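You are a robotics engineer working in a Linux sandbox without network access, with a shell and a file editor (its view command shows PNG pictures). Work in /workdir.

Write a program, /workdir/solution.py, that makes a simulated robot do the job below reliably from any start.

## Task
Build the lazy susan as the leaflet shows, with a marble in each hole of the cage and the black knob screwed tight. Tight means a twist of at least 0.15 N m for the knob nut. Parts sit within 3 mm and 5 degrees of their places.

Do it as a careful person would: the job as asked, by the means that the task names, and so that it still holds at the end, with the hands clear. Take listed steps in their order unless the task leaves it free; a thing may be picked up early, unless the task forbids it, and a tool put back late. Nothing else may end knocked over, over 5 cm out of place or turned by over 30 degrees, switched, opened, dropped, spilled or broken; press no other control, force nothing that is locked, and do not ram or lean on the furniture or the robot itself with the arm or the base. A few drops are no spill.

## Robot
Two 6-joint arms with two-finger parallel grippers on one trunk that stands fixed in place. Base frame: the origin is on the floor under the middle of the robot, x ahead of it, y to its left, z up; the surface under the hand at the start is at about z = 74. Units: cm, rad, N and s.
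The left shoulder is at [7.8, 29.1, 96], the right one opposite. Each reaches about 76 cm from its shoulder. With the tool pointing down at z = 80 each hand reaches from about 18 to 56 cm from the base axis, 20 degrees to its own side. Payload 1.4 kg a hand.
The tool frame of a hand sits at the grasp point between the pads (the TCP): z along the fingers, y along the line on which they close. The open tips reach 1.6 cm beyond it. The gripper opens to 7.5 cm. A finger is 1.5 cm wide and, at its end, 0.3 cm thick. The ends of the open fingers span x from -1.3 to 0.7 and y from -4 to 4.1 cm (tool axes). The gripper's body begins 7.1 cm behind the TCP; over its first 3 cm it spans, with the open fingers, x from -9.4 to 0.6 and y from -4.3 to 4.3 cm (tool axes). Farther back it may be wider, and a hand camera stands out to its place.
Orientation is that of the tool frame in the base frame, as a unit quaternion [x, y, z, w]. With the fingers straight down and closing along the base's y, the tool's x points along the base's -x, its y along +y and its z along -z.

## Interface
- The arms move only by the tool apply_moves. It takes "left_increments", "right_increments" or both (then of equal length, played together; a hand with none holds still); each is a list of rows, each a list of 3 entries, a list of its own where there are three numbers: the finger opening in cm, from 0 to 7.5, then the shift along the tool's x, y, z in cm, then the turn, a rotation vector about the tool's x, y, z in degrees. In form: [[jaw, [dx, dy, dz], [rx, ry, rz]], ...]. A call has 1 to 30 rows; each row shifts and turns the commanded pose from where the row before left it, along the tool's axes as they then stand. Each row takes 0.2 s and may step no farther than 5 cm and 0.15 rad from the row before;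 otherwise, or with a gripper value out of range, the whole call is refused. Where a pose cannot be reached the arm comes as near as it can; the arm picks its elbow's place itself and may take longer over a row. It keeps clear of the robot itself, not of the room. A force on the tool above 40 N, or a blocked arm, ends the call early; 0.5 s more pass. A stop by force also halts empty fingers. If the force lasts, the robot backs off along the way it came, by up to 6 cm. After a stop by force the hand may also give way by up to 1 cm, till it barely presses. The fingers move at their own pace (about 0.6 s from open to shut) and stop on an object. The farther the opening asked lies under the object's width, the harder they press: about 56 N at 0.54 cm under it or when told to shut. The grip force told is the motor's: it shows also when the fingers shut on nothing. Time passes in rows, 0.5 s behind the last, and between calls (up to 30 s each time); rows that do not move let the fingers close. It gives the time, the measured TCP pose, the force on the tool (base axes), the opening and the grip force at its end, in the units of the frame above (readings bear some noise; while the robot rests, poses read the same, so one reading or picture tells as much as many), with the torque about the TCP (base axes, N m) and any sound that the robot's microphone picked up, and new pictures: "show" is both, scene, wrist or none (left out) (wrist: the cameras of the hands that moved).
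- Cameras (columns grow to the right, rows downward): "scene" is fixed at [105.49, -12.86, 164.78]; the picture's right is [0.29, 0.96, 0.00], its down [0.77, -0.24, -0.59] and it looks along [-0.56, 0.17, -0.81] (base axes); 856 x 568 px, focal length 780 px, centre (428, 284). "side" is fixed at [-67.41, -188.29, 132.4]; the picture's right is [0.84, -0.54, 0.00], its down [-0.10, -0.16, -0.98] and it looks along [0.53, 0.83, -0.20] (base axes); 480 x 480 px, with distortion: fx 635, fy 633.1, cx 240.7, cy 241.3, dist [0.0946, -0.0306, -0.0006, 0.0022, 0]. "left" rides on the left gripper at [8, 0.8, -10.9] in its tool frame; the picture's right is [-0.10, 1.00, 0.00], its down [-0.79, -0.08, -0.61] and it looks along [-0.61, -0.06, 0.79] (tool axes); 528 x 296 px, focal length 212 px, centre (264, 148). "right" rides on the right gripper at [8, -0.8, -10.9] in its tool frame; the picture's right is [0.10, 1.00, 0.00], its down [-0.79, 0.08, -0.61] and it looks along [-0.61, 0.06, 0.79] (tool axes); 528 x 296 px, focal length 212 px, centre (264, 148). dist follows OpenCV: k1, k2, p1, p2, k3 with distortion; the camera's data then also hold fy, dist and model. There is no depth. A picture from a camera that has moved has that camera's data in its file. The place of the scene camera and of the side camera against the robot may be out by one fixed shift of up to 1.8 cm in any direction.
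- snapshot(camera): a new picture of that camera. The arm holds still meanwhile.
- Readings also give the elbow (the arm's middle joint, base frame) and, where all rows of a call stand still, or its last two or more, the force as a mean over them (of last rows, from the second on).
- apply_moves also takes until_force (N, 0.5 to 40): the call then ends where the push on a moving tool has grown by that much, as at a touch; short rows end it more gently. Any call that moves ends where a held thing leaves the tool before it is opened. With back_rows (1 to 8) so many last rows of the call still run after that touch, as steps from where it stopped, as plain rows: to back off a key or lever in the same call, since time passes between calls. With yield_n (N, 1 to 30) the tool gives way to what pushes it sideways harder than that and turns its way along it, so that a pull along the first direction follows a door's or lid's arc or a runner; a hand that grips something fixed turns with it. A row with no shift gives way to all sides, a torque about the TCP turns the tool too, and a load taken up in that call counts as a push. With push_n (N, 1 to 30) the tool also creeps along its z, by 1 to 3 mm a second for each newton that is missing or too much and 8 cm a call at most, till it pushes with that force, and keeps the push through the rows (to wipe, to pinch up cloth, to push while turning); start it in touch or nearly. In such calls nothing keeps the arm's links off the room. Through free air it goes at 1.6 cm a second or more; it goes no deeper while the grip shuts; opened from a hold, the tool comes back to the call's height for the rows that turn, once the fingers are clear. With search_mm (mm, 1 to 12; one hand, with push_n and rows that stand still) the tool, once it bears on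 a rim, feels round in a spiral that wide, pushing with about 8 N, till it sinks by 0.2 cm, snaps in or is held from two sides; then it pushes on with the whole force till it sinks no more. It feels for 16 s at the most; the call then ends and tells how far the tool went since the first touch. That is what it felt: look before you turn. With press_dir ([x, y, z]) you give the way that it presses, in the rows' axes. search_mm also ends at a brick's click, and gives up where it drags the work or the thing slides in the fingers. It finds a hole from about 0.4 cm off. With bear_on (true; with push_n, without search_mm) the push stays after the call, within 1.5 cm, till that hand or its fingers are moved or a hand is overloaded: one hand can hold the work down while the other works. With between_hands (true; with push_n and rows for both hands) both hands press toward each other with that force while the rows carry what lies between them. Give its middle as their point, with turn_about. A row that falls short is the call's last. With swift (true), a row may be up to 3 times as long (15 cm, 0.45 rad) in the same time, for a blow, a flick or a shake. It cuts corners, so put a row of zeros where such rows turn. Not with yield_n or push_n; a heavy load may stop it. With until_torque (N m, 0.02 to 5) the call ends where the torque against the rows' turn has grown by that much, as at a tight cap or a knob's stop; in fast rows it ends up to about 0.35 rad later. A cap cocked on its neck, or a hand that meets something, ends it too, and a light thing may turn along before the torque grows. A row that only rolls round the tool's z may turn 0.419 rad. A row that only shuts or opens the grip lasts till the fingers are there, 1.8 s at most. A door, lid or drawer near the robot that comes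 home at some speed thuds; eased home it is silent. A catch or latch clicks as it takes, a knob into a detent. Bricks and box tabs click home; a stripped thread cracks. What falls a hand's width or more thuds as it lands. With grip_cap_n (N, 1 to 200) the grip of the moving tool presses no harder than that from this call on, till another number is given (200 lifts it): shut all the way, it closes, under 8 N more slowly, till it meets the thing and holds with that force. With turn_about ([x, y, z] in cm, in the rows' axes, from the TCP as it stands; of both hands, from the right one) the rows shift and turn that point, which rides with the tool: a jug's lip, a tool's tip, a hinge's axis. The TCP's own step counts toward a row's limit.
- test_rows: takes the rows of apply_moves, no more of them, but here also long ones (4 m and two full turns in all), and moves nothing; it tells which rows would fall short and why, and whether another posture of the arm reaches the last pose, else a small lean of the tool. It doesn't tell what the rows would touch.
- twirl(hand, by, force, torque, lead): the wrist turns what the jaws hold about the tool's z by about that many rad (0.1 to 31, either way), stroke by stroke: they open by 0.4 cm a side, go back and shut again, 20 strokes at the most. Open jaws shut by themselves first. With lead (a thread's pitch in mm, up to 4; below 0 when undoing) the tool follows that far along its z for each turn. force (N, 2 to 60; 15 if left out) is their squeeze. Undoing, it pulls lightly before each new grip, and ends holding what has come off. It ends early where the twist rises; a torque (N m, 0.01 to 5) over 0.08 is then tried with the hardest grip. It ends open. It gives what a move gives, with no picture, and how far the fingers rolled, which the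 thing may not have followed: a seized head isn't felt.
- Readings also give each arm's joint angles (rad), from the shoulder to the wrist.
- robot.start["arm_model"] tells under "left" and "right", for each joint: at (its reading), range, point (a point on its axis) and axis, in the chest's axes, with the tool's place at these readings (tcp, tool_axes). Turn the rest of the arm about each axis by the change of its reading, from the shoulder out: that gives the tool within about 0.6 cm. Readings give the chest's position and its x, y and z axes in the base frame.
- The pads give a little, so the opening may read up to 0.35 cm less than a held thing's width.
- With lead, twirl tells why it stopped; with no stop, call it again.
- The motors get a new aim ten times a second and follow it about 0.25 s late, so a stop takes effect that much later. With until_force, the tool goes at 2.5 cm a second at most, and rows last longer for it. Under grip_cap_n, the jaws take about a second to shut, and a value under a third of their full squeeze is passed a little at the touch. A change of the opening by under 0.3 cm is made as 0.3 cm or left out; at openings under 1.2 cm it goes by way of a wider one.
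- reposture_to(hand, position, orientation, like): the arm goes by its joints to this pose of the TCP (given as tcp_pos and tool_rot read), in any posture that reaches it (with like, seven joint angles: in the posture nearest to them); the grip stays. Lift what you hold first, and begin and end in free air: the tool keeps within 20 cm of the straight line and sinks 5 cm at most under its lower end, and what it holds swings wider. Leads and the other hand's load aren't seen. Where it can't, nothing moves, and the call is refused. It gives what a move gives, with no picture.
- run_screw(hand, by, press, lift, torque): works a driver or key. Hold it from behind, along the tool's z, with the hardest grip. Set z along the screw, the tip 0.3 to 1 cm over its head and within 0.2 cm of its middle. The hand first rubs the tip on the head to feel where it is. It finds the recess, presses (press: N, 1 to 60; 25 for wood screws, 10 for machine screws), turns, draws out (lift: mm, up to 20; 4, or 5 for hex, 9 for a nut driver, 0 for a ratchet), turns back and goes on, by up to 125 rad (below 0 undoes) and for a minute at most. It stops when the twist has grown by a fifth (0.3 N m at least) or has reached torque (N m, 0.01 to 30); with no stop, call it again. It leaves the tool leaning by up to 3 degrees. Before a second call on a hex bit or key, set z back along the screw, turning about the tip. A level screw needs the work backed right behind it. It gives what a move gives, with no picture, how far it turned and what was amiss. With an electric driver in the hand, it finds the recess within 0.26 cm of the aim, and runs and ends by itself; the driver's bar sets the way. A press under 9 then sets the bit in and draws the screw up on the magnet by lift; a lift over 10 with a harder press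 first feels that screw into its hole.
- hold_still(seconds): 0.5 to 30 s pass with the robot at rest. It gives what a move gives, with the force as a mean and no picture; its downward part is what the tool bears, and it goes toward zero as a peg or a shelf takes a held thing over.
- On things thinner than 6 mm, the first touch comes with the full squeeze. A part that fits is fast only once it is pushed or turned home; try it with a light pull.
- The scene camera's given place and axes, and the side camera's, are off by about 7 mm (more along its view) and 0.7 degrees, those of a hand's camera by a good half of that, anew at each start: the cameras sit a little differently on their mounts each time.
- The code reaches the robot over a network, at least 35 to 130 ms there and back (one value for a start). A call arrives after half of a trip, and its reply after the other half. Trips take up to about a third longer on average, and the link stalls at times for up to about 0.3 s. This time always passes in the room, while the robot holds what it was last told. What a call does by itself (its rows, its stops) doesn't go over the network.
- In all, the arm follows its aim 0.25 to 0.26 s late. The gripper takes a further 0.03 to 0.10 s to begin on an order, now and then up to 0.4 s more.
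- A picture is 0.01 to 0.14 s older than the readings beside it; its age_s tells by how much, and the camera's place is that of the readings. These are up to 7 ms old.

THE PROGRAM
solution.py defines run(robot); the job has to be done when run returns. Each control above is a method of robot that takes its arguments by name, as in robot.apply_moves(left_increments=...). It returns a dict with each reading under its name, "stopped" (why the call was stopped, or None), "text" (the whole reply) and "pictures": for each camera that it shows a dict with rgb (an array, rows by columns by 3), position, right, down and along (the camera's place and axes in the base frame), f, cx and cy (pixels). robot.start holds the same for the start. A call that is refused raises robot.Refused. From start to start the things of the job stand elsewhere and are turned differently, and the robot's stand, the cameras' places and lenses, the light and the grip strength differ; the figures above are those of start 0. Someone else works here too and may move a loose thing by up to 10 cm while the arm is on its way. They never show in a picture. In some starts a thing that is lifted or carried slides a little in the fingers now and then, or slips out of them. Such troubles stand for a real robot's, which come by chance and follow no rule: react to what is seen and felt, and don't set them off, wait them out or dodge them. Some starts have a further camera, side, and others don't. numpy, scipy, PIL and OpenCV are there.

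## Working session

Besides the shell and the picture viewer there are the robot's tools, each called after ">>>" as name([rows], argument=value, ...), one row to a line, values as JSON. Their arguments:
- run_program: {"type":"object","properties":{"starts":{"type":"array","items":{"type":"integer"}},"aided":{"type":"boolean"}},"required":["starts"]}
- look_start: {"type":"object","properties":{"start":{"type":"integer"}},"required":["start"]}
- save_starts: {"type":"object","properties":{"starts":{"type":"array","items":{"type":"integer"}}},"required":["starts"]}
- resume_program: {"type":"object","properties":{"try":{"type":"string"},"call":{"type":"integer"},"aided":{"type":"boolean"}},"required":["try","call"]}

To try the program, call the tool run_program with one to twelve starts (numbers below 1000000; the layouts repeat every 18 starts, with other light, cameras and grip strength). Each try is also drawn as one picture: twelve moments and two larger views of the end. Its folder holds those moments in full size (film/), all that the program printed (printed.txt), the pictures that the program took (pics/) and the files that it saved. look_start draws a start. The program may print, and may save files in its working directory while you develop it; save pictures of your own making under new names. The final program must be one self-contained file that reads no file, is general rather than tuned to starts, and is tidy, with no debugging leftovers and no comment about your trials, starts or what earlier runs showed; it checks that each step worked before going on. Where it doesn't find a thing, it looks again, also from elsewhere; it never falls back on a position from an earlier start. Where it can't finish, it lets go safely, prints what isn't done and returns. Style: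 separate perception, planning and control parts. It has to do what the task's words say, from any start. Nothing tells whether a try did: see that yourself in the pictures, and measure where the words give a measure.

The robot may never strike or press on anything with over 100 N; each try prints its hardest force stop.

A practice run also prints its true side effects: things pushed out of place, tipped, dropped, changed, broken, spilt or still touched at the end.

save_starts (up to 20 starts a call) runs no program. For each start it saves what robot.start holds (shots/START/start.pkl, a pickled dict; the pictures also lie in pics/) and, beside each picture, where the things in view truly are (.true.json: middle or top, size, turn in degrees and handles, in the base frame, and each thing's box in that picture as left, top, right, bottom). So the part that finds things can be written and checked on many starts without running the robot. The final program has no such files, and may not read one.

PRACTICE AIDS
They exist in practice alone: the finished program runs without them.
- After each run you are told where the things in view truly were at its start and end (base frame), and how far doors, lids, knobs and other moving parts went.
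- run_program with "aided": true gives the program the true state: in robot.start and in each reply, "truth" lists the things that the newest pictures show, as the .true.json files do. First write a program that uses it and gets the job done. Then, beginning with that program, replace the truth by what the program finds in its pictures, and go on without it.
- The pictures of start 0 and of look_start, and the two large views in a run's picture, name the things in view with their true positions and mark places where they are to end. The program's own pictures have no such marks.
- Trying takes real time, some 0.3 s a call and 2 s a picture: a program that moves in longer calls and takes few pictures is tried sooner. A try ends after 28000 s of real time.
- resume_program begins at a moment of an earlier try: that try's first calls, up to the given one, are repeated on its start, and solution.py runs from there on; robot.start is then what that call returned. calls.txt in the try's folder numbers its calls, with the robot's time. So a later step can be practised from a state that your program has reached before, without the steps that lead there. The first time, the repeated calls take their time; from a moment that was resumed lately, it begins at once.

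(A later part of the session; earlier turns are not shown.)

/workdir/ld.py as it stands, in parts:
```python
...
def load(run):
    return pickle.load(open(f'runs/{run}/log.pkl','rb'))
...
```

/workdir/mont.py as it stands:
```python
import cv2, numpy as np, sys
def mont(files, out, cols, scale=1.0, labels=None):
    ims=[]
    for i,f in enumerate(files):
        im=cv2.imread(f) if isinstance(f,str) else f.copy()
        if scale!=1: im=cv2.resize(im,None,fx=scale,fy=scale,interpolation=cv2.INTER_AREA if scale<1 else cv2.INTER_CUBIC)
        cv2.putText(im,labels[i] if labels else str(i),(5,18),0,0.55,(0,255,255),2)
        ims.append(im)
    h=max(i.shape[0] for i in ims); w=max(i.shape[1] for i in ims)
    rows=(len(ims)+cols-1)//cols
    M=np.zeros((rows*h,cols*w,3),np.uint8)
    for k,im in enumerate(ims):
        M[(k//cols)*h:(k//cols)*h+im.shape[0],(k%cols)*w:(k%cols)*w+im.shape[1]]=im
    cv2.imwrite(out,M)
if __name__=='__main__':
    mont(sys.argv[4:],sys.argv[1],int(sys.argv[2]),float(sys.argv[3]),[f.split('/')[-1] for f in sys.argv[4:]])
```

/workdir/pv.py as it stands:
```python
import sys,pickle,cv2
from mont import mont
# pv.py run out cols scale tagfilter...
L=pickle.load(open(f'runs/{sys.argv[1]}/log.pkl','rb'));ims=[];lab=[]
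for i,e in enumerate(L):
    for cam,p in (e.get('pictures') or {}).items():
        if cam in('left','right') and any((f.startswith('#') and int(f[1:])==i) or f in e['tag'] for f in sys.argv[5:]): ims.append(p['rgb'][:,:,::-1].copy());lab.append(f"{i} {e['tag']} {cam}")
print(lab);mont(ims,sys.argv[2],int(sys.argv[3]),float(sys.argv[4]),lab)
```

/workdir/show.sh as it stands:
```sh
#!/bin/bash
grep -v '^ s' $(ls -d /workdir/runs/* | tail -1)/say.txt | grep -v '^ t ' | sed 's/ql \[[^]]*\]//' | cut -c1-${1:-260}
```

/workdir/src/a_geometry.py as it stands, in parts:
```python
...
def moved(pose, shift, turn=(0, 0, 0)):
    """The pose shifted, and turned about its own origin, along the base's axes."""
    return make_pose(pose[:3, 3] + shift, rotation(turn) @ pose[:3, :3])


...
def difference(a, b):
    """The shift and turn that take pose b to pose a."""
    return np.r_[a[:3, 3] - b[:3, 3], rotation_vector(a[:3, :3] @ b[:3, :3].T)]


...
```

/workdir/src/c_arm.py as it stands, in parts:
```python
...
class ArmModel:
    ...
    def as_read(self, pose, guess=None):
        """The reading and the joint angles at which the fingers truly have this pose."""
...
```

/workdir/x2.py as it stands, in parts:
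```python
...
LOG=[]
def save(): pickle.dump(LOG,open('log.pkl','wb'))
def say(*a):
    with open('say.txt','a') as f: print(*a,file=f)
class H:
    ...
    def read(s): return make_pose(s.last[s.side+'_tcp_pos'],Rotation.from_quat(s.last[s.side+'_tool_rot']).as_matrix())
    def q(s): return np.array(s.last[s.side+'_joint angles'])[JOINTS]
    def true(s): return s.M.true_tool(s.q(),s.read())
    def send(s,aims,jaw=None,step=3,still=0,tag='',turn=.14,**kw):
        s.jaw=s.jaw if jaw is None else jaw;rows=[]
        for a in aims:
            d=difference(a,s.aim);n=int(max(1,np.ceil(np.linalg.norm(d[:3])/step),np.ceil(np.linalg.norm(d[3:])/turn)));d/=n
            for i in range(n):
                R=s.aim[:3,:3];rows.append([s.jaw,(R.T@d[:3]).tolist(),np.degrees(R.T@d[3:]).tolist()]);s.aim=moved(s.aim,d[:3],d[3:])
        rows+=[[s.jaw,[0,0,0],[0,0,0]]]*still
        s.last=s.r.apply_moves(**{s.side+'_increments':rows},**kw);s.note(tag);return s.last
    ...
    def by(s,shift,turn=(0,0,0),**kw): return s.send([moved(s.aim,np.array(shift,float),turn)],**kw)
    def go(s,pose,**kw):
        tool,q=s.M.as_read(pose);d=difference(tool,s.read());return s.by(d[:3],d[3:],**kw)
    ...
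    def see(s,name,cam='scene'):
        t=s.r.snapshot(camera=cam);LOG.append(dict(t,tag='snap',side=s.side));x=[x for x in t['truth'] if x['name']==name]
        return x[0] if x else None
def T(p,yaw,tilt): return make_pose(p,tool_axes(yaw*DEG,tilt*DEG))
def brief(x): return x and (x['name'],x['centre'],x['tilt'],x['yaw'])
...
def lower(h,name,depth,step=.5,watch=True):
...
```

>>> resume_program(try="011_start0", call=345, aided=true)

```text
start 0: the program ran to its end; ended at 453 s after 8 calls; force stops 0; side effects: none; picture: runs/013_start0/film.png
truly, at the start (base frame, cm): turntable base middle [58.5, 1.1, 78.8], turned 116.0 degrees; bush middle [65.5, -37.0, 77.3], turned -90.0 degrees; marble cage middle [62.0, -25.0, 75.6], turned -90.0 degrees; marble middle [39.0, -21.0, 75.1], turned -37.0 degrees; marble middle [50.5, -24.8, 75.9], turned 180.0 degrees; marble middle [46.9, -29.3, 76.2], turned 177.0 degrees; marble middle [46.4, -8.0, 75.1], turned -118.0 degrees; marble middle [45.7, -20.0, 75.9], turned 170.0 degrees; marble middle [37.2, -30.7, 75.1], turned 83.0 degrees; turntable top middle [54.4, 31.0, 76.2], turned -80.0 degrees; thick washer middle [58.0, -37.0, 75.0], turned -90.0 degrees; knob nut middle [44.1, -36.5, 76.6], turned 71.0 degrees; yellow t-shirt middle [51.7, -58.6, 76.3], its own corners (two of the hem, then the upper outer ends) [[53.7, -67.5, 74.2], [59.6, -60.5, 75.5], [60.5, -53.1, 75.1], [41.6, -62.1, 74.1]], the middle of its top edge [55.0, -47.9, 75.4], 24% lying open; turntable tray middle [54.4, 31.0, 74.7], turned -80.0 degrees; marble tray middle [56.5, -28.5, 75.0], turned -90.0 degrees
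truly, at the end (base frame, cm): turntable base middle [35.1, -2.5, 78.8], turned 115.0 degrees; marble cage middle [35.2, -2.5, 77.1], turned -54.0 degrees; turntable top middle [35.1, -2.6, 79.8], turned -125.0 degrees; thick washer middle [35.1, -2.5, 81.9], turned -42.0 degrees; knob nut middle [35.1, -2.5, 85.2], turned 15.0 degrees; turntable tray middle [54.4, 31.0, 74.7], turned -80.0 degrees; marble tray middle [56.5, -28.5, 75.0], turned -90.0 degrees; brown carton back bottom flap middle [38.4, -9.5, 49.1], turned to 0.0 degrees (shut 90.0, open 0.0); brown carton front bottom flap middle [38.4, 5.5, 48.2], turned to 0.0 degrees (shut 90.0, open 0.0); brown carton left bottom flap middle [38.8, 9.0, 48.8], turned to 0.0 degrees (shut 90.0, open 0.0); brown carton right bottom flap middle [38.8, -13.0, 48.4], turned to -0.0 degrees (shut 90.0, open 0.0); brown carton back wall middle [47.0, -9.5, 49.1], turned to 178.0 degrees (shut 90.0, open 0.0)
truly, parts that move: brown carton back bottom flap turns from 90 (shut) to 0 (open) degrees: 0 at the start, 0 to 0 on the way, 0 at the end; brown carton front bottom flap turns from 90 (shut) to 0 (open) degrees: 0 at the start, 0 to 0 on the way, 0 at the end; brown carton left bottom flap turns from 90 (shut) to 0 (open) degrees: 0 at the start, 0 to 0 on the way, 0 at the end; brown carton right bottom flap turns from 90 (shut) to 0 (open) degrees: -0 at the start, -0 to -0 on the way, -0 at the end; brown carton back wall turns from 90 (shut) to 0 (open) degrees: 178 at the start, 178 to 178 on the way, 178 at the end; brown carton left wall turns from 90 (shut) to 0 (open) degrees: 2 at the start, 2 to 2 on the way, 2 at the end
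```

```bash
cd /workdir && ./show.sh 600
```

```text
lower t 416.4 p [35.08 -2.54 86.88] lag [-0.02  0.06  0.01]  F [-1.7, -1.6, 1.0] w 3.42 
lower t 417.4 p [35.11 -2.65 86.78] lag [-0.   -0.01  0.16]  F [-0.8, -0.5, 3.0] w 3.42 
lower t 418.4 p [34.99 -2.59 86.41] lag [-0.11  0.01  0.04]  F [-2.1, -1.3, 3.0] w 3.42 
twirl t 451.1 p [35.07 -2.57 86.02] lag [0. 0. 0.]  F [4.2, 3.8, -0.3] w 3.48 the arm has no room for the strokes
['fingers rolled: 1.937', 'strokes: 5', 'stopped: the arm has no room for the strokes'] [-0.18, 0.15, 0.03] [0.65 0.5  1.68 0.98 1.53 2.05]
('knob nut', [35.1, -2.5, 85.2], 0, 15.0) ('turntable base', [35.1, -2.5, 78.8], 0, 115.0)
```

View /workdir/v/a.png

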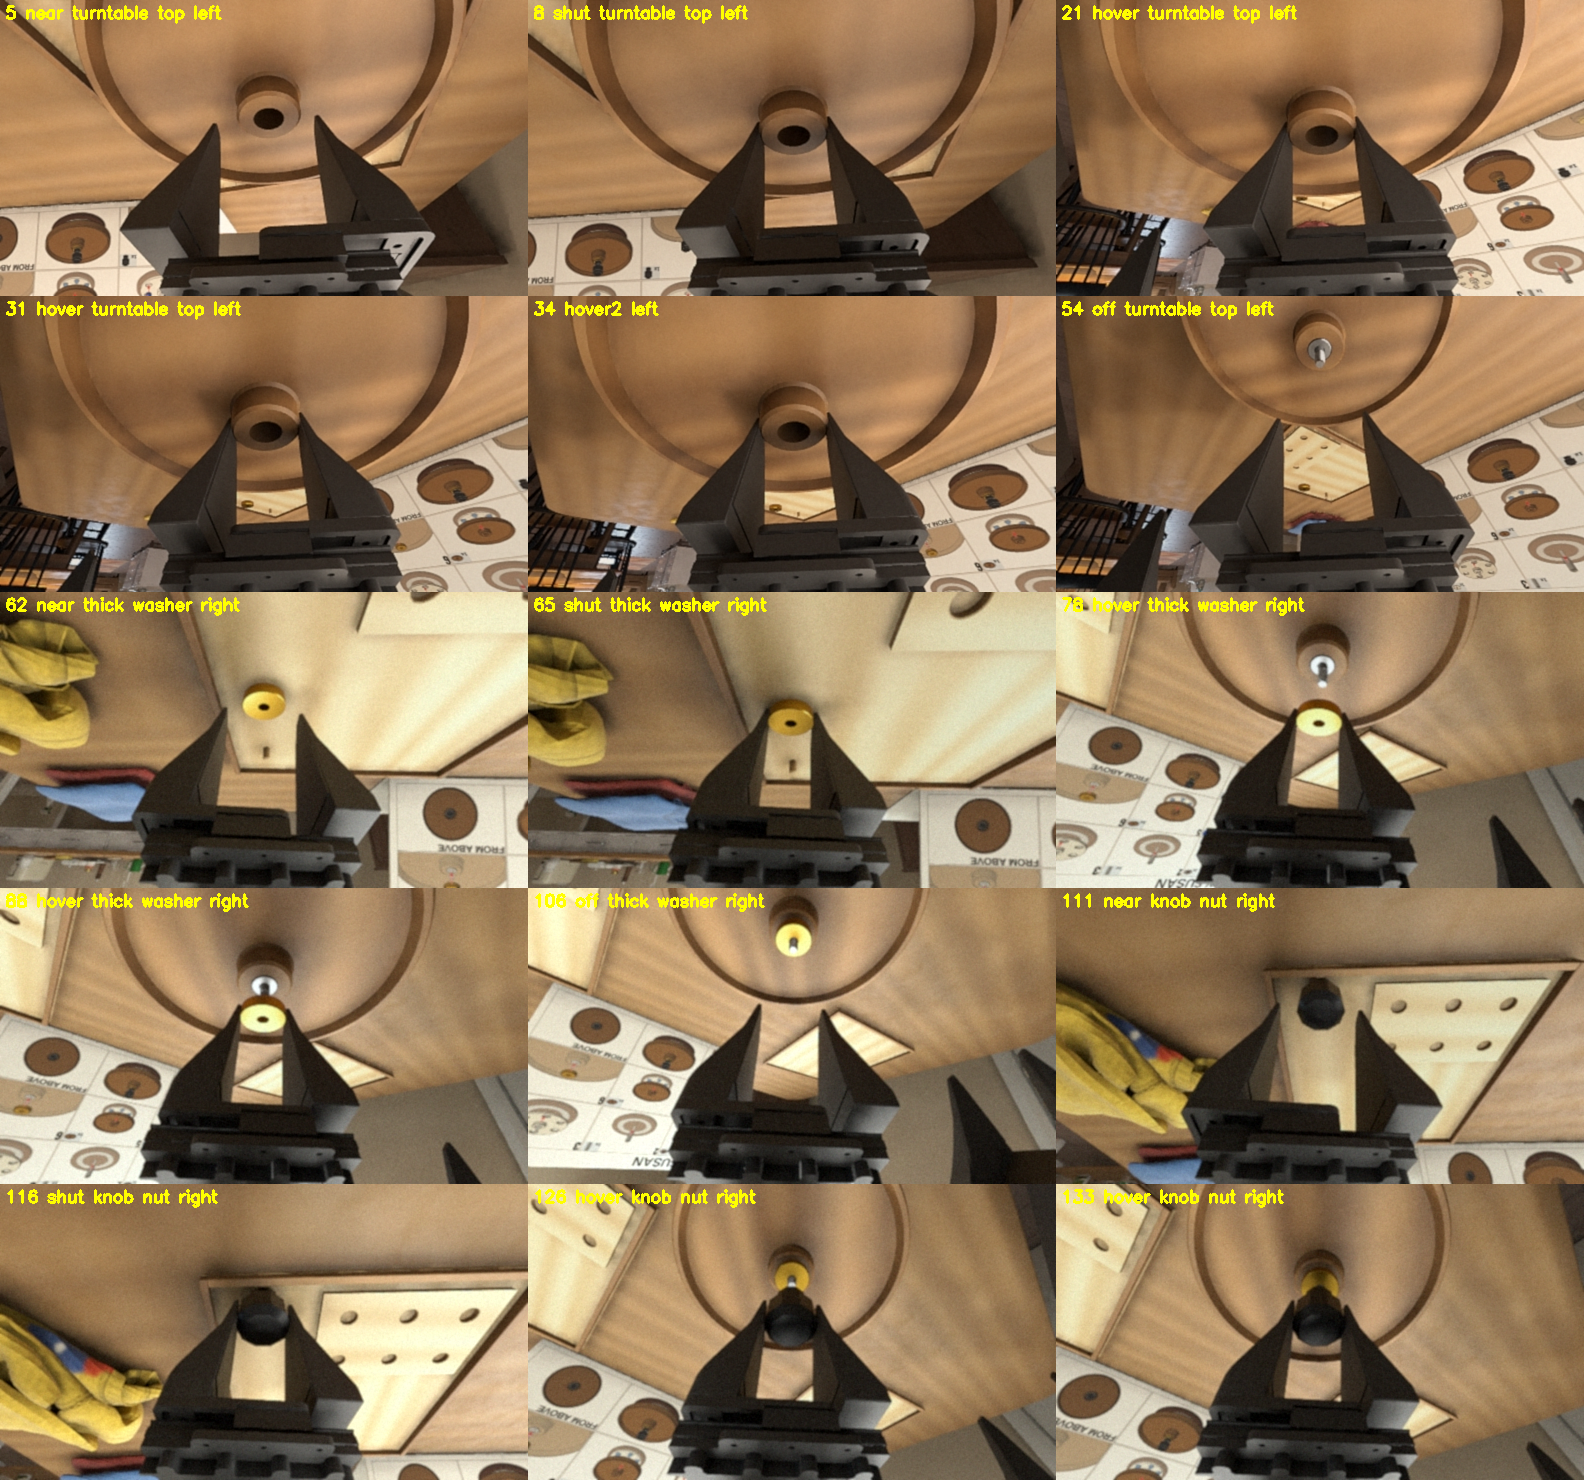

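```bash
cd /workdir
cat > e9.py <<'EOF'
def run(robot):
    try:
        R=H(robot,'right');R.jaw=0;L=H(robot,'left')
        L.go(T([25,35,98],0,0))
        lower(R,'knob nut',.75,.25,watch=False)
        def roll(a,**kw):
            R.by([0,0,kw.pop('dz',0)],R.aim[:3,2]*a,turn=kw.pop('turn',.35),**kw)
        roll(1.5-R.q()[5],still=1,tag='first')
        for k in range(22):
            R.by([0,0,0],jaw=4.6,tag='open');roll(-np.pi,turn=.4,still=1,tag='back');R.by([0,0,0],jaw=0,still=1,tag='shut')
            roll(np.pi,dz=-.06,turn=.2,still=2,until_torque=.25,tag='turn');stop=R.last['stopped']
            say('   ',R.last['right_torque'],R.q()[5],brief(R.see('knob nut','right')),[brief(x) for x in LOG[-1]['truth'] if x['name']=='turntable base'])
            if stop: R.aim=R.read();break
        R.by([0,0,0],still=3,tag='rest');say(R.last['right_torque'])
        for k in range(8):
            roll(.04,still=3,tag='more');say('   ',R.last['right_torque'],R.q()[5],brief(R.see('knob nut','right')),brief(R.see('turntable base')))
        R.by([0,0,0],jaw=6);R.by([0,0,6],step=1,jaw=6,show='both')
    finally: save()
EOF
cat src/a_geometry.py src/c_arm.py cal0_data.py x2.py e9.py > solution.py && python3 -c "import solution"
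```

```text
(no output)
```

>>> resume_program(try="011_start0", call=345, aided=true)

```text
start 0: the program crashed; ended at 418 s after 4 calls; force stops 0; side effects: susan knob is still touched; picture: runs/014_start0/film.png
truly, at the start (base frame, cm): turntable base middle [58.5, 1.1, 78.8], turned 116.0 degrees; bush middle [65.5, -37.0, 77.3], turned -90.0 degrees; marble cage middle [62.0, -25.0, 75.6], turned -90.0 degrees; marble middle [39.0, -21.0, 75.1], turned -37.0 degrees; marble middle [50.5, -24.8, 75.9], turned 180.0 degrees; marble middle [46.9, -29.3, 76.2], turned 177.0 degrees; marble middle [46.4, -8.0, 75.1], turned -118.0 degrees; marble middle [45.7, -20.0, 75.9], turned 170.0 degrees; marble middle [37.2, -30.7, 75.1], turned 83.0 degrees; turntable top middle [54.4, 31.0, 76.2], turned -80.0 degrees; thick washer middle [58.0, -37.0, 75.0], turned -90.0 degrees; knob nut middle [44.1, -36.5, 76.6], turned 71.0 degrees; yellow t-shirt middle [51.7, -58.6, 76.3], its own corners (two of the hem, then the upper outer ends) [[53.7, -67.5, 74.2], [59.6, -60.5, 75.5], [60.5, -53.1, 75.1], [41.6, -62.1, 74.1]], the middle of its top edge [55.0, -47.9, 75.4], 24% lying open; turntable tray middle [54.4, 31.0, 74.7], turned -80.0 degrees; marble tray middle [56.5, -28.5, 75.0], turned -90.0 degrees
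truly, at the end (base frame, cm): turntable base middle [35.1, -2.5, 78.8], turned 115.0 degrees; marble cage middle [35.2, -2.5, 77.1], turned -54.0 degrees; turntable top middle [35.1, -2.6, 79.8], turned -125.0 degrees; thick washer middle [35.1, -2.5, 81.9], turned -42.0 degrees; knob nut middle [35.1, -2.5, 85.2], turned 118.0 degrees; marble tray middle [56.5, -28.5, 75.0], turned -90.0 degrees; turntable tray middle [54.4, 31.0, 74.7], turned -80.0 degrees; brown carton back bottom flap middle [38.4, -9.5, 49.1], turned to 0.0 degrees (shut 90.0, open 0.0); brown carton front bottom flap middle [38.4, 5.5, 48.2], turned to 0.0 degrees (shut 90.0, open 0.0); brown carton left bottom flap middle [38.8, 9.0, 48.8], turned to 0.0 degrees (shut 90.0, open 0.0); brown carton right bottom flap middle [38.8, -13.0, 48.4], turned to -0.0 degrees (shut 90.0, open 0.0); brown carton back wall middle [47.0, -9.5, 49.1], turned to 178.0 degrees (shut 90.0, open 0.0); brown carton left wall middle [47.0, 9.0, 48.8], turned to 2.0 degrees (shut 90.0, open 0.0)
truly, parts that move: brown carton back bottom flap turns from 90 (shut) to 0 (open) degrees: 0 at the start, 0 to 0 on the way, 0 at the end; brown carton front bottom flap turns from 90 (shut) to 0 (open) degrees: 0 at the start, 0 to 0 on the way, 0 at the end; brown carton left bottom flap turns from 90 (shut) to 0 (open) degrees: 0 at the start, 0 to 0 on the way, 0 at the end; brown carton right bottom flap turns from 90 (shut) to 0 (open) degrees: -0 at the start, -0 to -0 on the way, -0 at the end; brown carton back wall turns from 90 (shut) to 0 (open) degrees: 178 at the start, 178 to 178 on the way, 178 at the end; brown carton left wall turns from 90 (shut) to 0 (open) degrees: 2 at the start, 2 to 2 on the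 way, 2 at the end
Traceback (most recent call last):
  File "solution.py", line 279, in run
    roll(1.5-R.q()[5],still=1,tag='first')
    ~~~~^^^^^^^^^^^^^^^^^^^^^^^^^^^^^^^^^^
  File "solution.py", line 278, in roll
    R.by([0,0,kw.pop('dz',0)],R.aim[:3,2]*a,turn=kw.pop('turn',.35),**kw)
    ~~~~^^^^^^^^^^^^^^^^^^^^^^^^^^^^^^^^^^^^^^^^^^^^^^^^^^^^^^^^^^^^^^^^^
TypeError: H.by() got multiple values for argument 'turn'
```

```bash
cd /workdir && ./show.sh 200 | grep -v '^open\|^back\|^shut'
```

```text
lower t 416.4 p [35.08 -2.54 86.88] lag [-0.02  0.06  0.01]  F [-1.7, -1.6, 1.0] w 3.42 
lower t 417.4 p [35.11 -2.65 86.78] lag [-0.   -0.01  0.16]  F [-0.7, -0.5, 3.0] w 3.42 
lower t 418.4 p [34.99 -2.59 86.42] lag [-0.11  0.01  0.05]  F [-5.1, -3.9, 1.4] w 3.42 
```

```bash
cd /workdir && python3 - <<'EOF'
s=open('e9.py').read()
s=s.replace("""            R.by([0,0,kw.pop('dz',0)],R.aim[:3,2]*a,turn=kw.pop('turn',.35),**kw)""","""            dz=kw.pop('dz',0);kw.setdefault('turn',.35);R.send([moved(R.aim,np.array([0,0,dz*f]),R.aim[:3,2]*a*f) for f in (.5,1)],**kw)""")
open('e9.py','w').write(s)
EOF
cat src/a_geometry.py src/c_arm.py cal0_data.py x2.py e9.py > solution.py && python3 -c "import solution"
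```

```text
(no output)
```

>>> resume_program(try="011_start0", call=345, aided=true)

```text
start 0: the program ran to its end; ended at 649 s after 142 calls; force stops 0; side effects: none; picture: runs/015_start0/film.png
truly, at the start (base frame, cm): turntable base middle [58.5, 1.1, 78.8], turned 116.0 degrees; bush middle [65.5, -37.0, 77.3], turned -90.0 degrees; marble cage middle [62.0, -25.0, 75.6], turned -90.0 degrees; marble middle [39.0, -21.0, 75.1], turned -37.0 degrees; marble middle [50.5, -24.8, 75.9], turned 180.0 degrees; marble middle [46.9, -29.3, 76.2], turned 177.0 degrees; marble middle [46.4, -8.0, 75.1], turned -118.0 degrees; marble middle [45.7, -20.0, 75.9], turned 170.0 degrees; marble middle [37.2, -30.7, 75.1], turned 83.0 degrees; turntable top middle [54.4, 31.0, 76.2], turned -80.0 degrees; thick washer middle [58.0, -37.0, 75.0], turned -90.0 degrees; knob nut middle [44.1, -36.5, 76.6], turned 71.0 degrees; yellow t-shirt middle [51.7, -58.6, 76.3], its own corners (two of the hem, then the upper outer ends) [[53.7, -67.5, 74.2], [59.6, -60.5, 75.5], [60.5, -53.1, 75.1], [41.6, -62.1, 74.1]], the middle of its top edge [55.0, -47.9, 75.4], 24% lying open; turntable tray middle [54.4, 31.0, 74.7], turned -80.0 degrees; marble tray middle [56.5, -28.5, 75.0], turned -90.0 degrees
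truly, at the end (base frame, cm): turntable base middle [32.1, -2.7, 78.8], turned 81.0 degrees; marble cage middle [32.1, -2.8, 77.0], turned -88.0 degrees; turntable top middle [32.0, -2.8, 79.8], turned -163.0 degrees; thick washer middle [32.1, -2.8, 81.9], turned -77.0 degrees; knob nut middle [32.1, -2.7, 84.4], turned 81.0 degrees; marble tray middle [56.5, -28.5, 75.0], turned -90.0 degrees; turntable tray middle [54.4, 31.0, 74.7], turned -80.0 degrees; brown carton back bottom flap middle [38.4, -9.5, 49.1], turned to 0.0 degrees (shut 90.0, open 0.0); brown carton front bottom flap middle [38.4, 5.5, 48.2], turned to 0.0 degrees (shut 90.0, open 0.0); brown carton right bottom flap middle [38.8, -13.0, 48.4], turned to -0.0 degrees (shut 90.0, open 0.0); brown carton left bottom flap middle [38.8, 9.0, 48.8], turned to 0.0 degrees (shut 90.0, open 0.0); brown carton back wall middle [47.0, -9.5, 49.1], turned to 178.0 degrees (shut 90.0, open 0.0)
truly, parts that move: brown carton back bottom flap turns from 90 (shut) to 0 (open) degrees: 0 at the start, 0 to 0 on the way, 0 at the end; brown carton front bottom flap turns from 90 (shut) to 0 (open) degrees: 0 at the start, 0 to 0 on the way, 0 at the end; brown carton left bottom flap turns from 90 (shut) to 0 (open) degrees: 0 at the start, 0 to 0 on the way, 0 at the end; brown carton right bottom flap turns from 90 (shut) to 0 (open) degrees: -0 at the start, -0 to -0 on the way, -0 at the end; brown carton back wall turns from 90 (shut) to 0 (open) degrees: 178 at the start, 178 to 178 on the way, 178 at the end; brown carton left wall turns from 90 (shut) to 0 (open) degrees: 2 at the start, 2 to 2 on the way, 2 at the end
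```

```bash
cd /workdir && ./show.sh 200 | grep -v '^open\|^back\|^shut' | sed 's/turntable //'
```

```text
lower t 416.4 p [35.08 -2.54 86.88] lag [-0.02  0.06  0.01]  F [-1.7, -1.6, 1.0] w 3.42 
lower t 417.4 p [35.11 -2.65 86.78] lag [-0.   -0.01  0.16]  F [-0.8, -0.5, 3.0] w 3.42 
lower t 418.4 p [34.99 -2.59 86.41] lag [-0.11  0.01  0.04]  F [-2.1, -1.3, 3.0] w 3.42 
first t 420.4 p [35.09 -2.57 86.37] lag [-0.03  0.19  0.08]  F [2.4, 3.2, 3.8] w 3.42 
turn t 430.6 p [35.4  -2.22 86.25] lag [0.28 0.55 0.02]  F [5.5, 7.9, 2.5] w 3.37 
    [-0.73, 0.37, 0.13] 1.388 ('knob nut', [35.7, -2.3, 85.3], 1, -113.0) [('base', [35.8, -2.2, 79.0], 1, 108.0)]
turn t 440.5 p [35.62 -2.28 86.26] lag [0.5  0.48 0.07]  F [4.9, 7.1, 3.1] w 3.33 
    [-0.87, 0.15, 0.11] 1.391 ('knob nut', [35.8, -2.2, 85.3], 1, 136.0) [('base', [35.8, -2.1, 79.0], 1, 107.0)]
turn t 449.6 p [35.48 -2.16 86.29] lag [0.37 0.6  0.18]  F [3.5, 7.8, 4.0] w 3.33 
    [-0.88, 0.18, 0.12] 1.388 ('knob nut', [35.7, -2.2, 85.3], 2, 28.0) [('base', [35.8, -2.0, 79.0], 2, 105.0)]
turn t 458.6 p [35.39 -2.06 86.4 ] lag [0.27 0.7  0.35]  F [5.1, 8.5, 3.4] w 3.34 
    [-0.84, 0.18, 0.1] 1.388 ('knob nut', [35.7, -2.2, 85.3], 2, -81.0) [('base', [35.8, -2.0, 79.1], 2, 104.0)]
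turn t 468.4 p [35.44 -2.02 86.32] lag [0.32 0.74 0.33]  F [5.2, 8.8, 6.2] w 3.33 
    [-0.98, 0.21, 0.15] 1.388 ('knob nut', [35.7, -2.0, 85.2], 2, 172.0) [('base', [35.8, -1.9, 79.0], 1, 103.0)]
turn t 477.8 p [35.41 -2.03 86.38] lag [0.29 0.74 0.45]  F [4.9, 9.5, 5.9] w 3.35 
    [-0.98, 0.22, 0.14] 1.393 ('knob nut', [35.8, -2.2, 85.2], 2, 62.0) [('base', [35.9, -2.0, 79.1], 2, 102.0)]
turn t 487.7 p [35.48 -2.09 86.34] lag [0.37 0.67 0.47]  F [5.2, 9.0, 6.2] w 3.33 
    [-1.04, 0.25, 0.1] 1.389 ('knob nut', [35.8, -2.2, 85.1], 1, -44.0) [('base', [35.9, -2.0, 79.0], 1, 102.0)]
turn t 497.2 p [35.49 -2.15 86.29] lag [0.37 0.61 0.47]  F [3.6, 6.4, 5.3] w 3.34 
    [-0.86, 0.29, 0.1] 1.391 ('knob nut', [35.8, -2.2, 85.0], 1, -152.0) [('base', [35.8, -2.1, 79.0], 1, 102.0)]
turn t 506.2 p [35.49 -2.31 86.33] lag [0.37 0.45 0.57]  F [5.1, 9.0, 6.8] w 3.35 
    [-1.12, 0.17, 0.09] 1.389 ('knob nut', [35.7, -2.3, 85.1], 2, 98.0) [('base', [35.7, -2.2, 79.0], 2, 102.0)]
turn t 515.3 p [35.46 -2.29 86.29] lag [0.34 0.47 0.59]  F [4.9, 8.4, 4.5] w 3.35 
    [-1.03, 0.16, 0.11] 1.389 ('knob nut', [35.7, -2.3, 85.0], 1, -9.0) [('base', [35.7, -2.2, 79.0], 1, 102.0)]
turn t 524.3 p [35.46 -2.3  86.3 ] lag [0.34 0.46 0.66]  F [3.9, 7.1, 5.2] w 3.35 
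    [-0.94, 0.09, 0.13] 1.384 ('knob nut', [35.7, -2.3, 84.9], 1, -117.0) [('base', [35.7, -2.2, 79.0], 1, 102.0)]
turn t 533.3 p [35.4  -2.24 86.3 ] lag [0.28 0.52 0.72]  F [5.5, 8.0, 4.6] w 3.35 
    [-0.96, 0.14, 0.11] 1.388 ('knob nut', [35.6, -2.2, 84.9], 1, 134.0) [('base', [35.6, -2.1, 79.0], 1, 101.0)]
turn t 543.9 p [35.38 -2.22 86.37] lag [0.27 0.54 0.86]  F [4.3, 8.1, 5.6] w 3.37 
    [-0.97, 0.26, 0.11] 1.388 ('knob nut', [35.7, -2.3, 84.9], 1, 25.0) [('base', [35.7, -2.2, 79.0], 1, 100.0)]
turn t 553.7 p [35.47 -2.22 86.35] lag [0.35 0.54 0.89]  F [-2.9, 2.4, 2.1] w 3.34 
    [-0.59, 0.24, 0.08] 1.388 ('knob nut', [35.7, -2.3, 84.8], 1, -80.0) [('base', [35.8, -2.2, 79.0], 1, 99.0)]
turn t 562.7 p [35.43 -2.12 86.32] lag [0.32 0.64 0.92]  F [5.8, 9.0, 6.0] w 3.34 
    [-1.07, 0.27, 0.12] 1.393 ('knob nut', [35.7, -2.1, 84.8], 2, 172.0) [('base', [35.8, -1.9, 79.0], 2, 97.0)]
turn t 572.2 p [35.45 -1.97 86.35] lag [0.34 0.79 1.02]  F [2.9, 5.9, 2.7] w 3.33 
    [-0.72, 0.29, 0.1] 1.391 ('knob nut', [35.8, -2.0, 84.8], 1, 64.0) [('base', [35.9, -1.9, 79.0], 1, 95.0)]
turn t 582.5 p [35.49 -2.02 86.39] lag [0.37 0.74 1.12]  F [3.3, 8.7, 5.7] w 3.33 
    [-0.9, 0.11, 0.16] 1.388 ('knob nut', [35.9, -2.1, 84.8], 2, -44.0) [('base', [35.9, -1.9, 79.1], 2, 93.0)]
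turn t 592.2 p [35.51 -2.03 86.4 ] lag [0.39 0.73 1.19]  F [3.4, 6.3, 4.5] w 3.33 
    [-0.8, 0.15, 0.11] 1.389 ('knob nut', [35.9, -2.1, 84.7], 2, -152.0) [('base', [36.0, -2.0, 79.1], 2, 93.0)]
turn t 601.6 p [35.48 -2.05 86.38] lag [0.37 0.71 1.23]  F [5.6, 8.3, 5.9] w 3.33 
    [-1.0, 0.21, 0.17] 1.382 ('knob nut', [35.9, -2.1, 84.7], 2, 100.0) [('base', [35.9, -2.0, 79.1], 2, 92.0)]
turn t 610.6 p [34.61 -3.46 85.97] lag [-0.52 -0.7   0.87]  F [4.5, 2.5, -1.6] w 0.0 
    [0.11, -0.04, 0.08] 1.36 ('knob nut', [35.2, -1.2, 84.5], 0, 122.0) [('base', [35.2, -1.2, 78.8], 0, 93.0)]
turn t 620.0 p [35.14 -2.87 85.96] lag [ 0.02 -0.11  0.91]  F [5.4, 4.3, -0.8] w 0.0 
    [-0.06, 0.01, 0.11] 1.377 ('knob nut', [34.8, 1.1, 84.4], 0, 94.0) [('base', [34.8, 1.1, 78.8], 0, 93.0)]
turn t 629.0 p [35.22 -2.78 85.92] lag [ 0.09 -0.01  0.94]  F [5.0, 4.0, 0.1] w 0.0 
    [0.01, 0.09, 0.03] 1.372 ('knob nut', [32.1, -2.7, 84.4], 0, 81.0) [('base', [32.1, -2.7, 78.8], 0, 81.0)]
rest t 630.6 p [35.22 -2.78 85.92] lag [ 0.1  -0.01  0.94]  F [5.3, 3.1, 0.1] w 0.0 
[0.0, 0.05, 0.07]
more t 632.3 p [35.18 -2.73 86.02] lag [0.06 0.04 1.04]  F [-2.0, -1.5, -2.0] w 0.0 
    [0.02, 0.07, 0.04] 1.417 ('knob nut', [32.1, -2.7, 84.4], 0, 81.0) ('base', [32.1, -2.7, 78.8], 0, 81.0)
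more t 634.2 p [35.15 -2.78 85.98] lag [0.03 0.   1.  ]  F [5.5, 4.8, -0.2] w 0.0 
    [0.04, 0.09, 0.02] 1.454 ('knob nut', [32.1, -2.7, 84.4], 0, 81.0) ('base', [32.1, -2.7, 78.8], 0, 81.0)
more t 636.1 p [35.18 -2.7  85.94] lag [0.06 0.08 0.96]  F [-1.4, -0.7, -1.7] w 0.0 
    [0.03, 0.03, 0.05] 1.494 ('knob nut', [32.1, -2.7, 84.4], 0, 81.0) ('base', [32.1, -2.7, 78.8], 0, 81.0)
more t 638.0 p [35.14 -2.73 85.95] lag [0.02 0.05 0.97]  F [6.8, 3.2, -0.6] w 0.0 
    [0.0, 0.07, 0.06] 1.534 ('knob nut', [32.1, -2.7, 84.4], 0, 81.0) ('base', [32.1, -2.7, 78.8], 0, 81.0)
more t 639.8 p [35.13 -2.78 85.98] lag [0.01 0.01 0.99]  F [5.5, 4.0, -0.5] w 0.0 
    [0.0, 0.02, 0.02] 1.571 ('knob nut', [32.1, -2.7, 84.4], 0, 81.0) ('base', [32.1, -2.7, 78.8], 0, 81.0)
more t 641.7 p [35.12 -2.8  86.01] lag [ 0.01 -0.01  1.02]  F [5.9, 4.5, -0.4] w 0.0 
    [-0.02, 0.01, 0.04] 1.616 ('knob nut', [32.1, -2.7, 84.4], 0, 81.0) ('base', [32.1, -2.7, 78.8], 0, 81.0)
more t 643.8 p [35.11 -2.77 86.01] lag [-0.    0.03  1.02]  F [5.5, 4.0, -0.5] w 0.0 
    [-0.03, 0.09, 0.06] 1.656 ('knob nut', [32.1, -2.7, 84.4], 0, 81.0) ('base', [32.1, -2.7, 78.8], 0, 81.0)
more t 645.6 p [35.13 -2.81 86.01] lag [ 0.02 -0.01  1.01]  F [6.1, 4.3, -0.5] w 0.0 
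    [0.02, 0.05, 0.02] 1.696 ('knob nut', [32.1, -2.7, 84.4], 0, 81.0) ('base', [32.1, -2.7, 78.8], 0, 81.0)
```

```bash
cd /workdir && grep -v '^ s' runs/015_start0/say.txt | sed -n 4,19p | cut -c1-190; python3 - <<'EOF'
import pickle,numpy as np
out=pickle.load(open('/workdir/ba2.pkl','rb'))
print(np.round([o['q'][5] for o in out if o['run']=='003_start0' and o['side']=='right'],1))
L=pickle.load(open('/workdir/runs/015_start0/log.pkl','rb'))
for e in L[3:16]:
    if e['tag']!='snap': print(e['tag'],e['right_joint angles'],e['right_tcp_pos'],e['right_torque'],e['right_gripper_force'],[l for l in e['text'].split('\n') if not l.startswith(('left_','right_','chest','time','right j'))])
EOF
python3 pv.py 015_start0 v/a.png 3 1 '#9' '#14' '#19' '#99' '#104' '#109'
```

```text
lower t 418.4 p [34.99 -2.59 86.41] lag [-0.11  0.01  0.04] ql [ 0.05  0.38 -0.64  0.8  -0.16  0.09] F [-2.1, -1.3, 3.0] w 3.42 
first t 420.4 p [35.09 -2.57 86.37] lag [-0.03  0.19  0.08] ql [ 0.12  0.62 -1.09  0.71 -0.39 -1.41] F [2.4, 3.2, 3.8] w 3.42 
open t 421.9 p [35.07 -2.53 86.42] lag [-0.05  0.23  0.13] ql [ 0.1   0.73 -1.34  0.97 -0.59 -1.43] F [-4.0, -1.5, -1.0] w 4.62 
back t 424.3 p [35.19 -2.91 86.25] lag [ 0.19 -0.24 -0.33] ql [-0.17  0.88 -0.5   0.32  0.62  0.51] F [6.1, 5.3, -0.9] w 4.62 
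shut t 426.0 p [35.37 -2.76 86.27] lag [ 0.37 -0.08 -0.31] ql [-0.22  0.82 -0.47 -0.11  0.58 -0.41] F [3.7, 3.3, 0.0] w 3.39 
turn t 430.6 p [35.4  -2.22 86.25] lag [0.28 0.55 0.02] ql [ 0.14  0.53 -0.79 -0.59 -0.66 -0.38] F [5.5, 7.9, 2.5] w 3.37 
    [-0.73, 0.37, 0.13] 1.388 ('knob nut', [35.7, -2.3, 85.3], 1, -113.0) [('turntable base', [35.8, -2.2, 79.0], 1, 108.0)]
open t 432.6 p [35.41 -2.07 86.26] lag [0.29 0.7  0.03] ql [ 0.17  0.62 -0.89 -0.66 -0.97  0.01] F [0.2, 0.2, 0.0] w 4.56 
back t 435.1 p [35.53 -2.73 86.26] lag [ 0.54 -0.05 -0.27] ql [-0.08  0.65 -0.17 -0.98  1.3   0.97] F [5.7, 5.3, -1.2] w 4.56 
shut t 436.3 p [35.74 -2.33 86.21] lag [ 0.75  0.35 -0.31] ql [-0.14  0.67 -0.19 -1.76  0.76 -0.46] F [-1.4, -3.2, 0.9] w 3.35 
turn t 440.5 p [35.62 -2.28 86.26] lag [0.5  0.48 0.07] ql [ 0.29  0.62 -1.26 -0.3   0.36 -0.13] F [4.9, 7.1, 3.1] w 3.33 
    [-0.87, 0.15, 0.11] 1.391 ('knob nut', [35.8, -2.2, 85.3], 1, 136.0) [('turntable base', [35.8, -2.1, 79.0], 1, 107.0)]
open t 441.7 p [35.42 -2.54 86.04] lag [ 0.3   0.23 -0.14] ql [ 0.09  0.55 -0.6  -0.36  0.16 -0.09] F [6.4, 5.0, -1.0] w 4.64 
back t 444.1 p [35.55 -2.62 86.25] lag [ 0.56  0.06 -0.21] ql [-0.15  0.74 -0.52 -0.72  0.93  0.54] F [4.7, 4.4, -0.3] w 4.63 
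shut t 445.4 p [35.74 -2.21 86.26] lag [ 0.76  0.47 -0.2 ] ql [-0.07  0.6  -0.35 -1.74  0.69 -0.38] F [4.9, 5.9, 0.2] w 3.37 
turn t 449.6 p [35.48 -2.16 86.29] lag [0.37 0.6  0.18] ql [ 0.16  0.35 -0.9  -0.61 -0.59 -0.36] F [3.5, 7.8, 4.0] w 3.33 
[-0.2  1.   0.8  1.   0.3 -0.6  0.2 -0.4 -0.8 -0.9  0.5  0.3  0.6  0.5
 -0.8  0.5 -0.6  0.5 -1.  -0.4 -0.5 -0.   0.8 -0.8 -0.7  0.7 -0.5  0.8
 -0.7  0.6  0.1 -0.2  0.  -0.5 -0.2 -0.1]
lower [0.735, 0.737, 0.0, 1.276, 1.143, 1.527, 0.031] [34.9, -2.72, 86.59] [-0.15, 0.06, -0.01] 55.9 []
first [0.63, 0.59, 0.0, 1.524, 1.04, 1.524, 1.368] [34.98, -2.54, 86.63] [-0.18, -0.16, 0.04] 55.7 []
open [0.63, 0.59, 0.0, 1.522, 1.042, 1.52, 1.368] [34.96, -2.5, 86.68] [-0.01, -0.02, 0.01] 0.0 []
back [0.845, 0.565, 0.0, 1.566, 1.021, 1.541, -1.518] [35.2, -2.97, 86.22] [-0.1, 0.02, -0.01] 0.2 []
shut [0.845, 0.564, 0.0, 1.566, 1.014, 1.539, -1.536] [35.38, -2.81, 86.24] [-0.1, -0.04, -0.08] 56.0 []
turn [0.63, 0.588, 0.0, 1.531, 1.014, 1.518, 1.388] [35.29, -2.18, 86.51] [-0.73, 0.37, 0.13] 54.9 []
open [0.632, 0.588, 0.0, 1.531, 1.012, 1.515, 1.396] [35.3, -2.03, 86.52] [0.01, -0.01, 0.03] 0.2 []
back [0.846, 0.562, 0.0, 1.573, 0.998, 1.552, -1.511] [35.55, -2.78, 86.22] [0.0, -0.07, -0.08] 0.3 []
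shut [0.845, 0.562, 0.0, 1.571, 0.984, 1.545, -1.536] [35.76, -2.38, 86.18] [-0.03, -0.06, -0.1] 55.7 []
turn [0.634, 0.592, 0.0, 1.524, 1.018, 1.534, 1.391] [35.51, -2.25, 86.5] [-0.87, 0.15, 0.11] 56.0 []
open [0.63, 0.59, 0.0, 1.538, 1.016, 1.534, 1.393] [35.31, -2.5, 86.29] [-0.09, 0.02, 0.02] 0.4 []
['9 snap right', '14 snap right', '19 snap right', '99 snap right', '104 snap right', '109 snap right']
```

View /workdir/v/a.png

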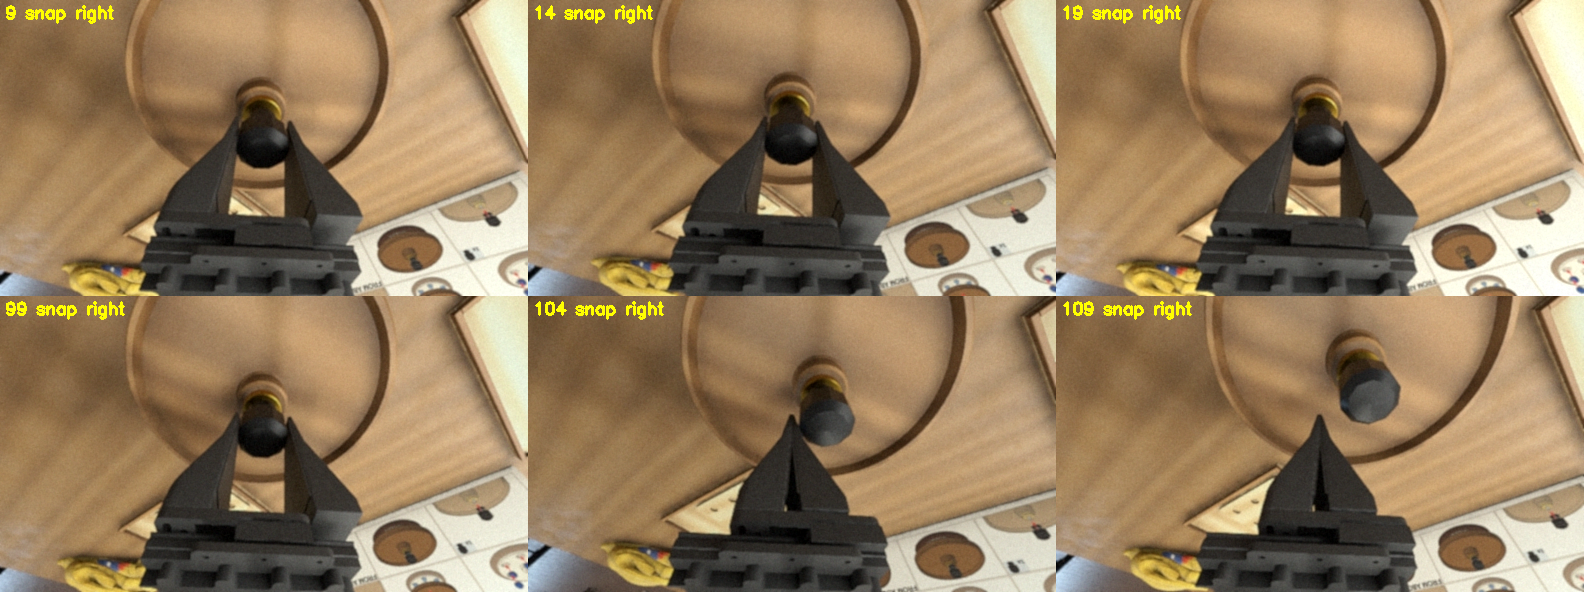

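```bash
cd /workdir
cat > e9.py <<'EOF'
def run(robot):
    try:
        R=H(robot,'right');R.jaw=0;L=H(robot,'left')
        L.go(T([25,35,98],0,0))
        lower(R,'knob nut',.75,.25,watch=False)
        C=np.array([35.1,-2.5,86.4]);yaw=40.
        def path(y0,y1,dz=0,**kw):
            n=int(np.ceil(abs(y1-y0)/kw.pop('deg',8)));q=R.q();d0=None;aims=[];read=R.read()
            for f in np.arange(1,n+1)/n:
                tool,q=R.M.as_read(T(C+[0,0,dz*f],y0+(y1-y0)*f,0),q);d=difference(tool,read);aims.append(moved(R.aim,d[:3],d[3:]))
            C[2]+=dz;R.send(aims,turn=.15,**kw)
        path(40,-32,dz=-.05,still=1,tag='first')
        for k in range(26):
            R.by([0,0,0],jaw=6.5,tag='open')
            b=R.see('knob nut','right');C[:2]=b['centre'][:2];C[2]=b['centre'][2]+1.2;say('  free',brief(b),[brief(x) for x in LOG[-1]['truth'] if x['name']=='turntable base'])
            path(-32,96,tag='back');path(96,86,tag='pre',still=1);path(86,76,tag='pre',still=1);R.by([0,0,0],jaw=0,still=1,tag='shut',grip_cap_n=25)
            tq=[]
            for y in (76,40,4):
                path(y,y-36,dz=-.012,still=2,tag='turn');tq.append(R.last['right_torque'][2]);say('    Tq',R.last['right_torque'],(R.true()[:3,3]-C))
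                if -tq[-1]<-.3: break
            if abs(tq[-1])>.3: break
        R.by([0,0,0],still=3,tag='rest');say(R.last['right_torque'],brief(R.see('knob nut','right')),brief(R.see('turntable base')))
        R.by([0,0,0],jaw=6);R.by([0,0,6],step=1,jaw=6,show='both')
    finally: save()
EOF
cat src/a_geometry.py src/c_arm.py cal0_data.py x2.py e9.py > solution.py && python3 -c "import solution"
```

```text
(no output)
```

>>> resume_program(try="011_start0", call=345, aided=true)

```text
start 0: the program ran to its end; ended at 753 s after 189 calls; force stops 0; side effects: none; picture: runs/016_start0/film.png
truly, at the start (base frame, cm): turntable base middle [58.5, 1.1, 78.8], turned 116.0 degrees; bush middle [65.5, -37.0, 77.3], turned -90.0 degrees; marble cage middle [62.0, -25.0, 75.6], turned -90.0 degrees; marble middle [39.0, -21.0, 75.1], turned -37.0 degrees; marble middle [50.5, -24.8, 75.9], turned 180.0 degrees; marble middle [46.9, -29.3, 76.2], turned 177.0 degrees; marble middle [46.4, -8.0, 75.1], turned -118.0 degrees; marble middle [45.7, -20.0, 75.9], turned 170.0 degrees; marble middle [37.2, -30.7, 75.1], turned 83.0 degrees; turntable top middle [54.4, 31.0, 76.2], turned -80.0 degrees; thick washer middle [58.0, -37.0, 75.0], turned -90.0 degrees; knob nut middle [44.1, -36.5, 76.6], turned 71.0 degrees; yellow t-shirt middle [51.7, -58.6, 76.3], its own corners (two of the hem, then the upper outer ends) [[53.7, -67.5, 74.2], [59.6, -60.5, 75.5], [60.5, -53.1, 75.1], [41.6, -62.1, 74.1]], the middle of its top edge [55.0, -47.9, 75.4], 24% lying open; turntable tray middle [54.4, 31.0, 74.7], turned -80.0 degrees; marble tray middle [56.5, -28.5, 75.0], turned -90.0 degrees
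truly, at the end (base frame, cm): turntable base middle [35.3, -2.2, 78.8], turned 112.0 degrees; marble cage middle [35.3, -2.1, 77.1], turned -57.0 degrees; turntable top middle [35.2, -2.1, 79.8], turned -129.0 degrees; thick washer middle [35.2, -2.2, 81.9], turned -46.0 degrees; knob nut middle [35.3, -2.2, 84.4], turned 86.0 degrees; marble tray middle [56.5, -28.5, 75.0], turned -90.0 degrees; turntable tray middle [54.4, 31.0, 74.7], turned -80.0 degrees; brown carton back bottom flap middle [38.4, -9.5, 49.1], turned to 0.0 degrees (shut 90.0, open 0.0); brown carton front bottom flap middle [38.4, 5.5, 48.2], turned to 0.0 degrees (shut 90.0, open 0.0); brown carton left bottom flap middle [38.8, 9.0, 48.8], turned to 0.0 degrees (shut 90.0, open 0.0); brown carton right bottom flap middle [38.8, -13.0, 48.4], turned to -0.0 degrees (shut 90.0, open 0.0); brown carton back wall middle [47.0, -9.5, 49.1], turned to 178.0 degrees (shut 90.0, open 0.0)
truly, parts that move: brown carton back bottom flap turns from 90 (shut) to 0 (open) degrees: 0 at the start, 0 to 0 on the way, 0 at the end; brown carton front bottom flap turns from 90 (shut) to 0 (open) degrees: 0 at the start, 0 to 0 on the way, 0 at the end; brown carton left bottom flap turns from 90 (shut) to 0 (open) degrees: 0 at the start, 0 to 0 on the way, 0 at the end; brown carton right bottom flap turns from 90 (shut) to 0 (open) degrees: -0 at the start, -0 to -0 on the way, -0 at the end; brown carton back wall turns from 90 (shut) to 0 (open) degrees: 178 at the start, 178 to 178 on the way, 178 at the end; brown carton left wall turns from 90 (shut) to 0 (open) degrees: 2 at the start, 2 to 2 on the way, 2 at the end
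```

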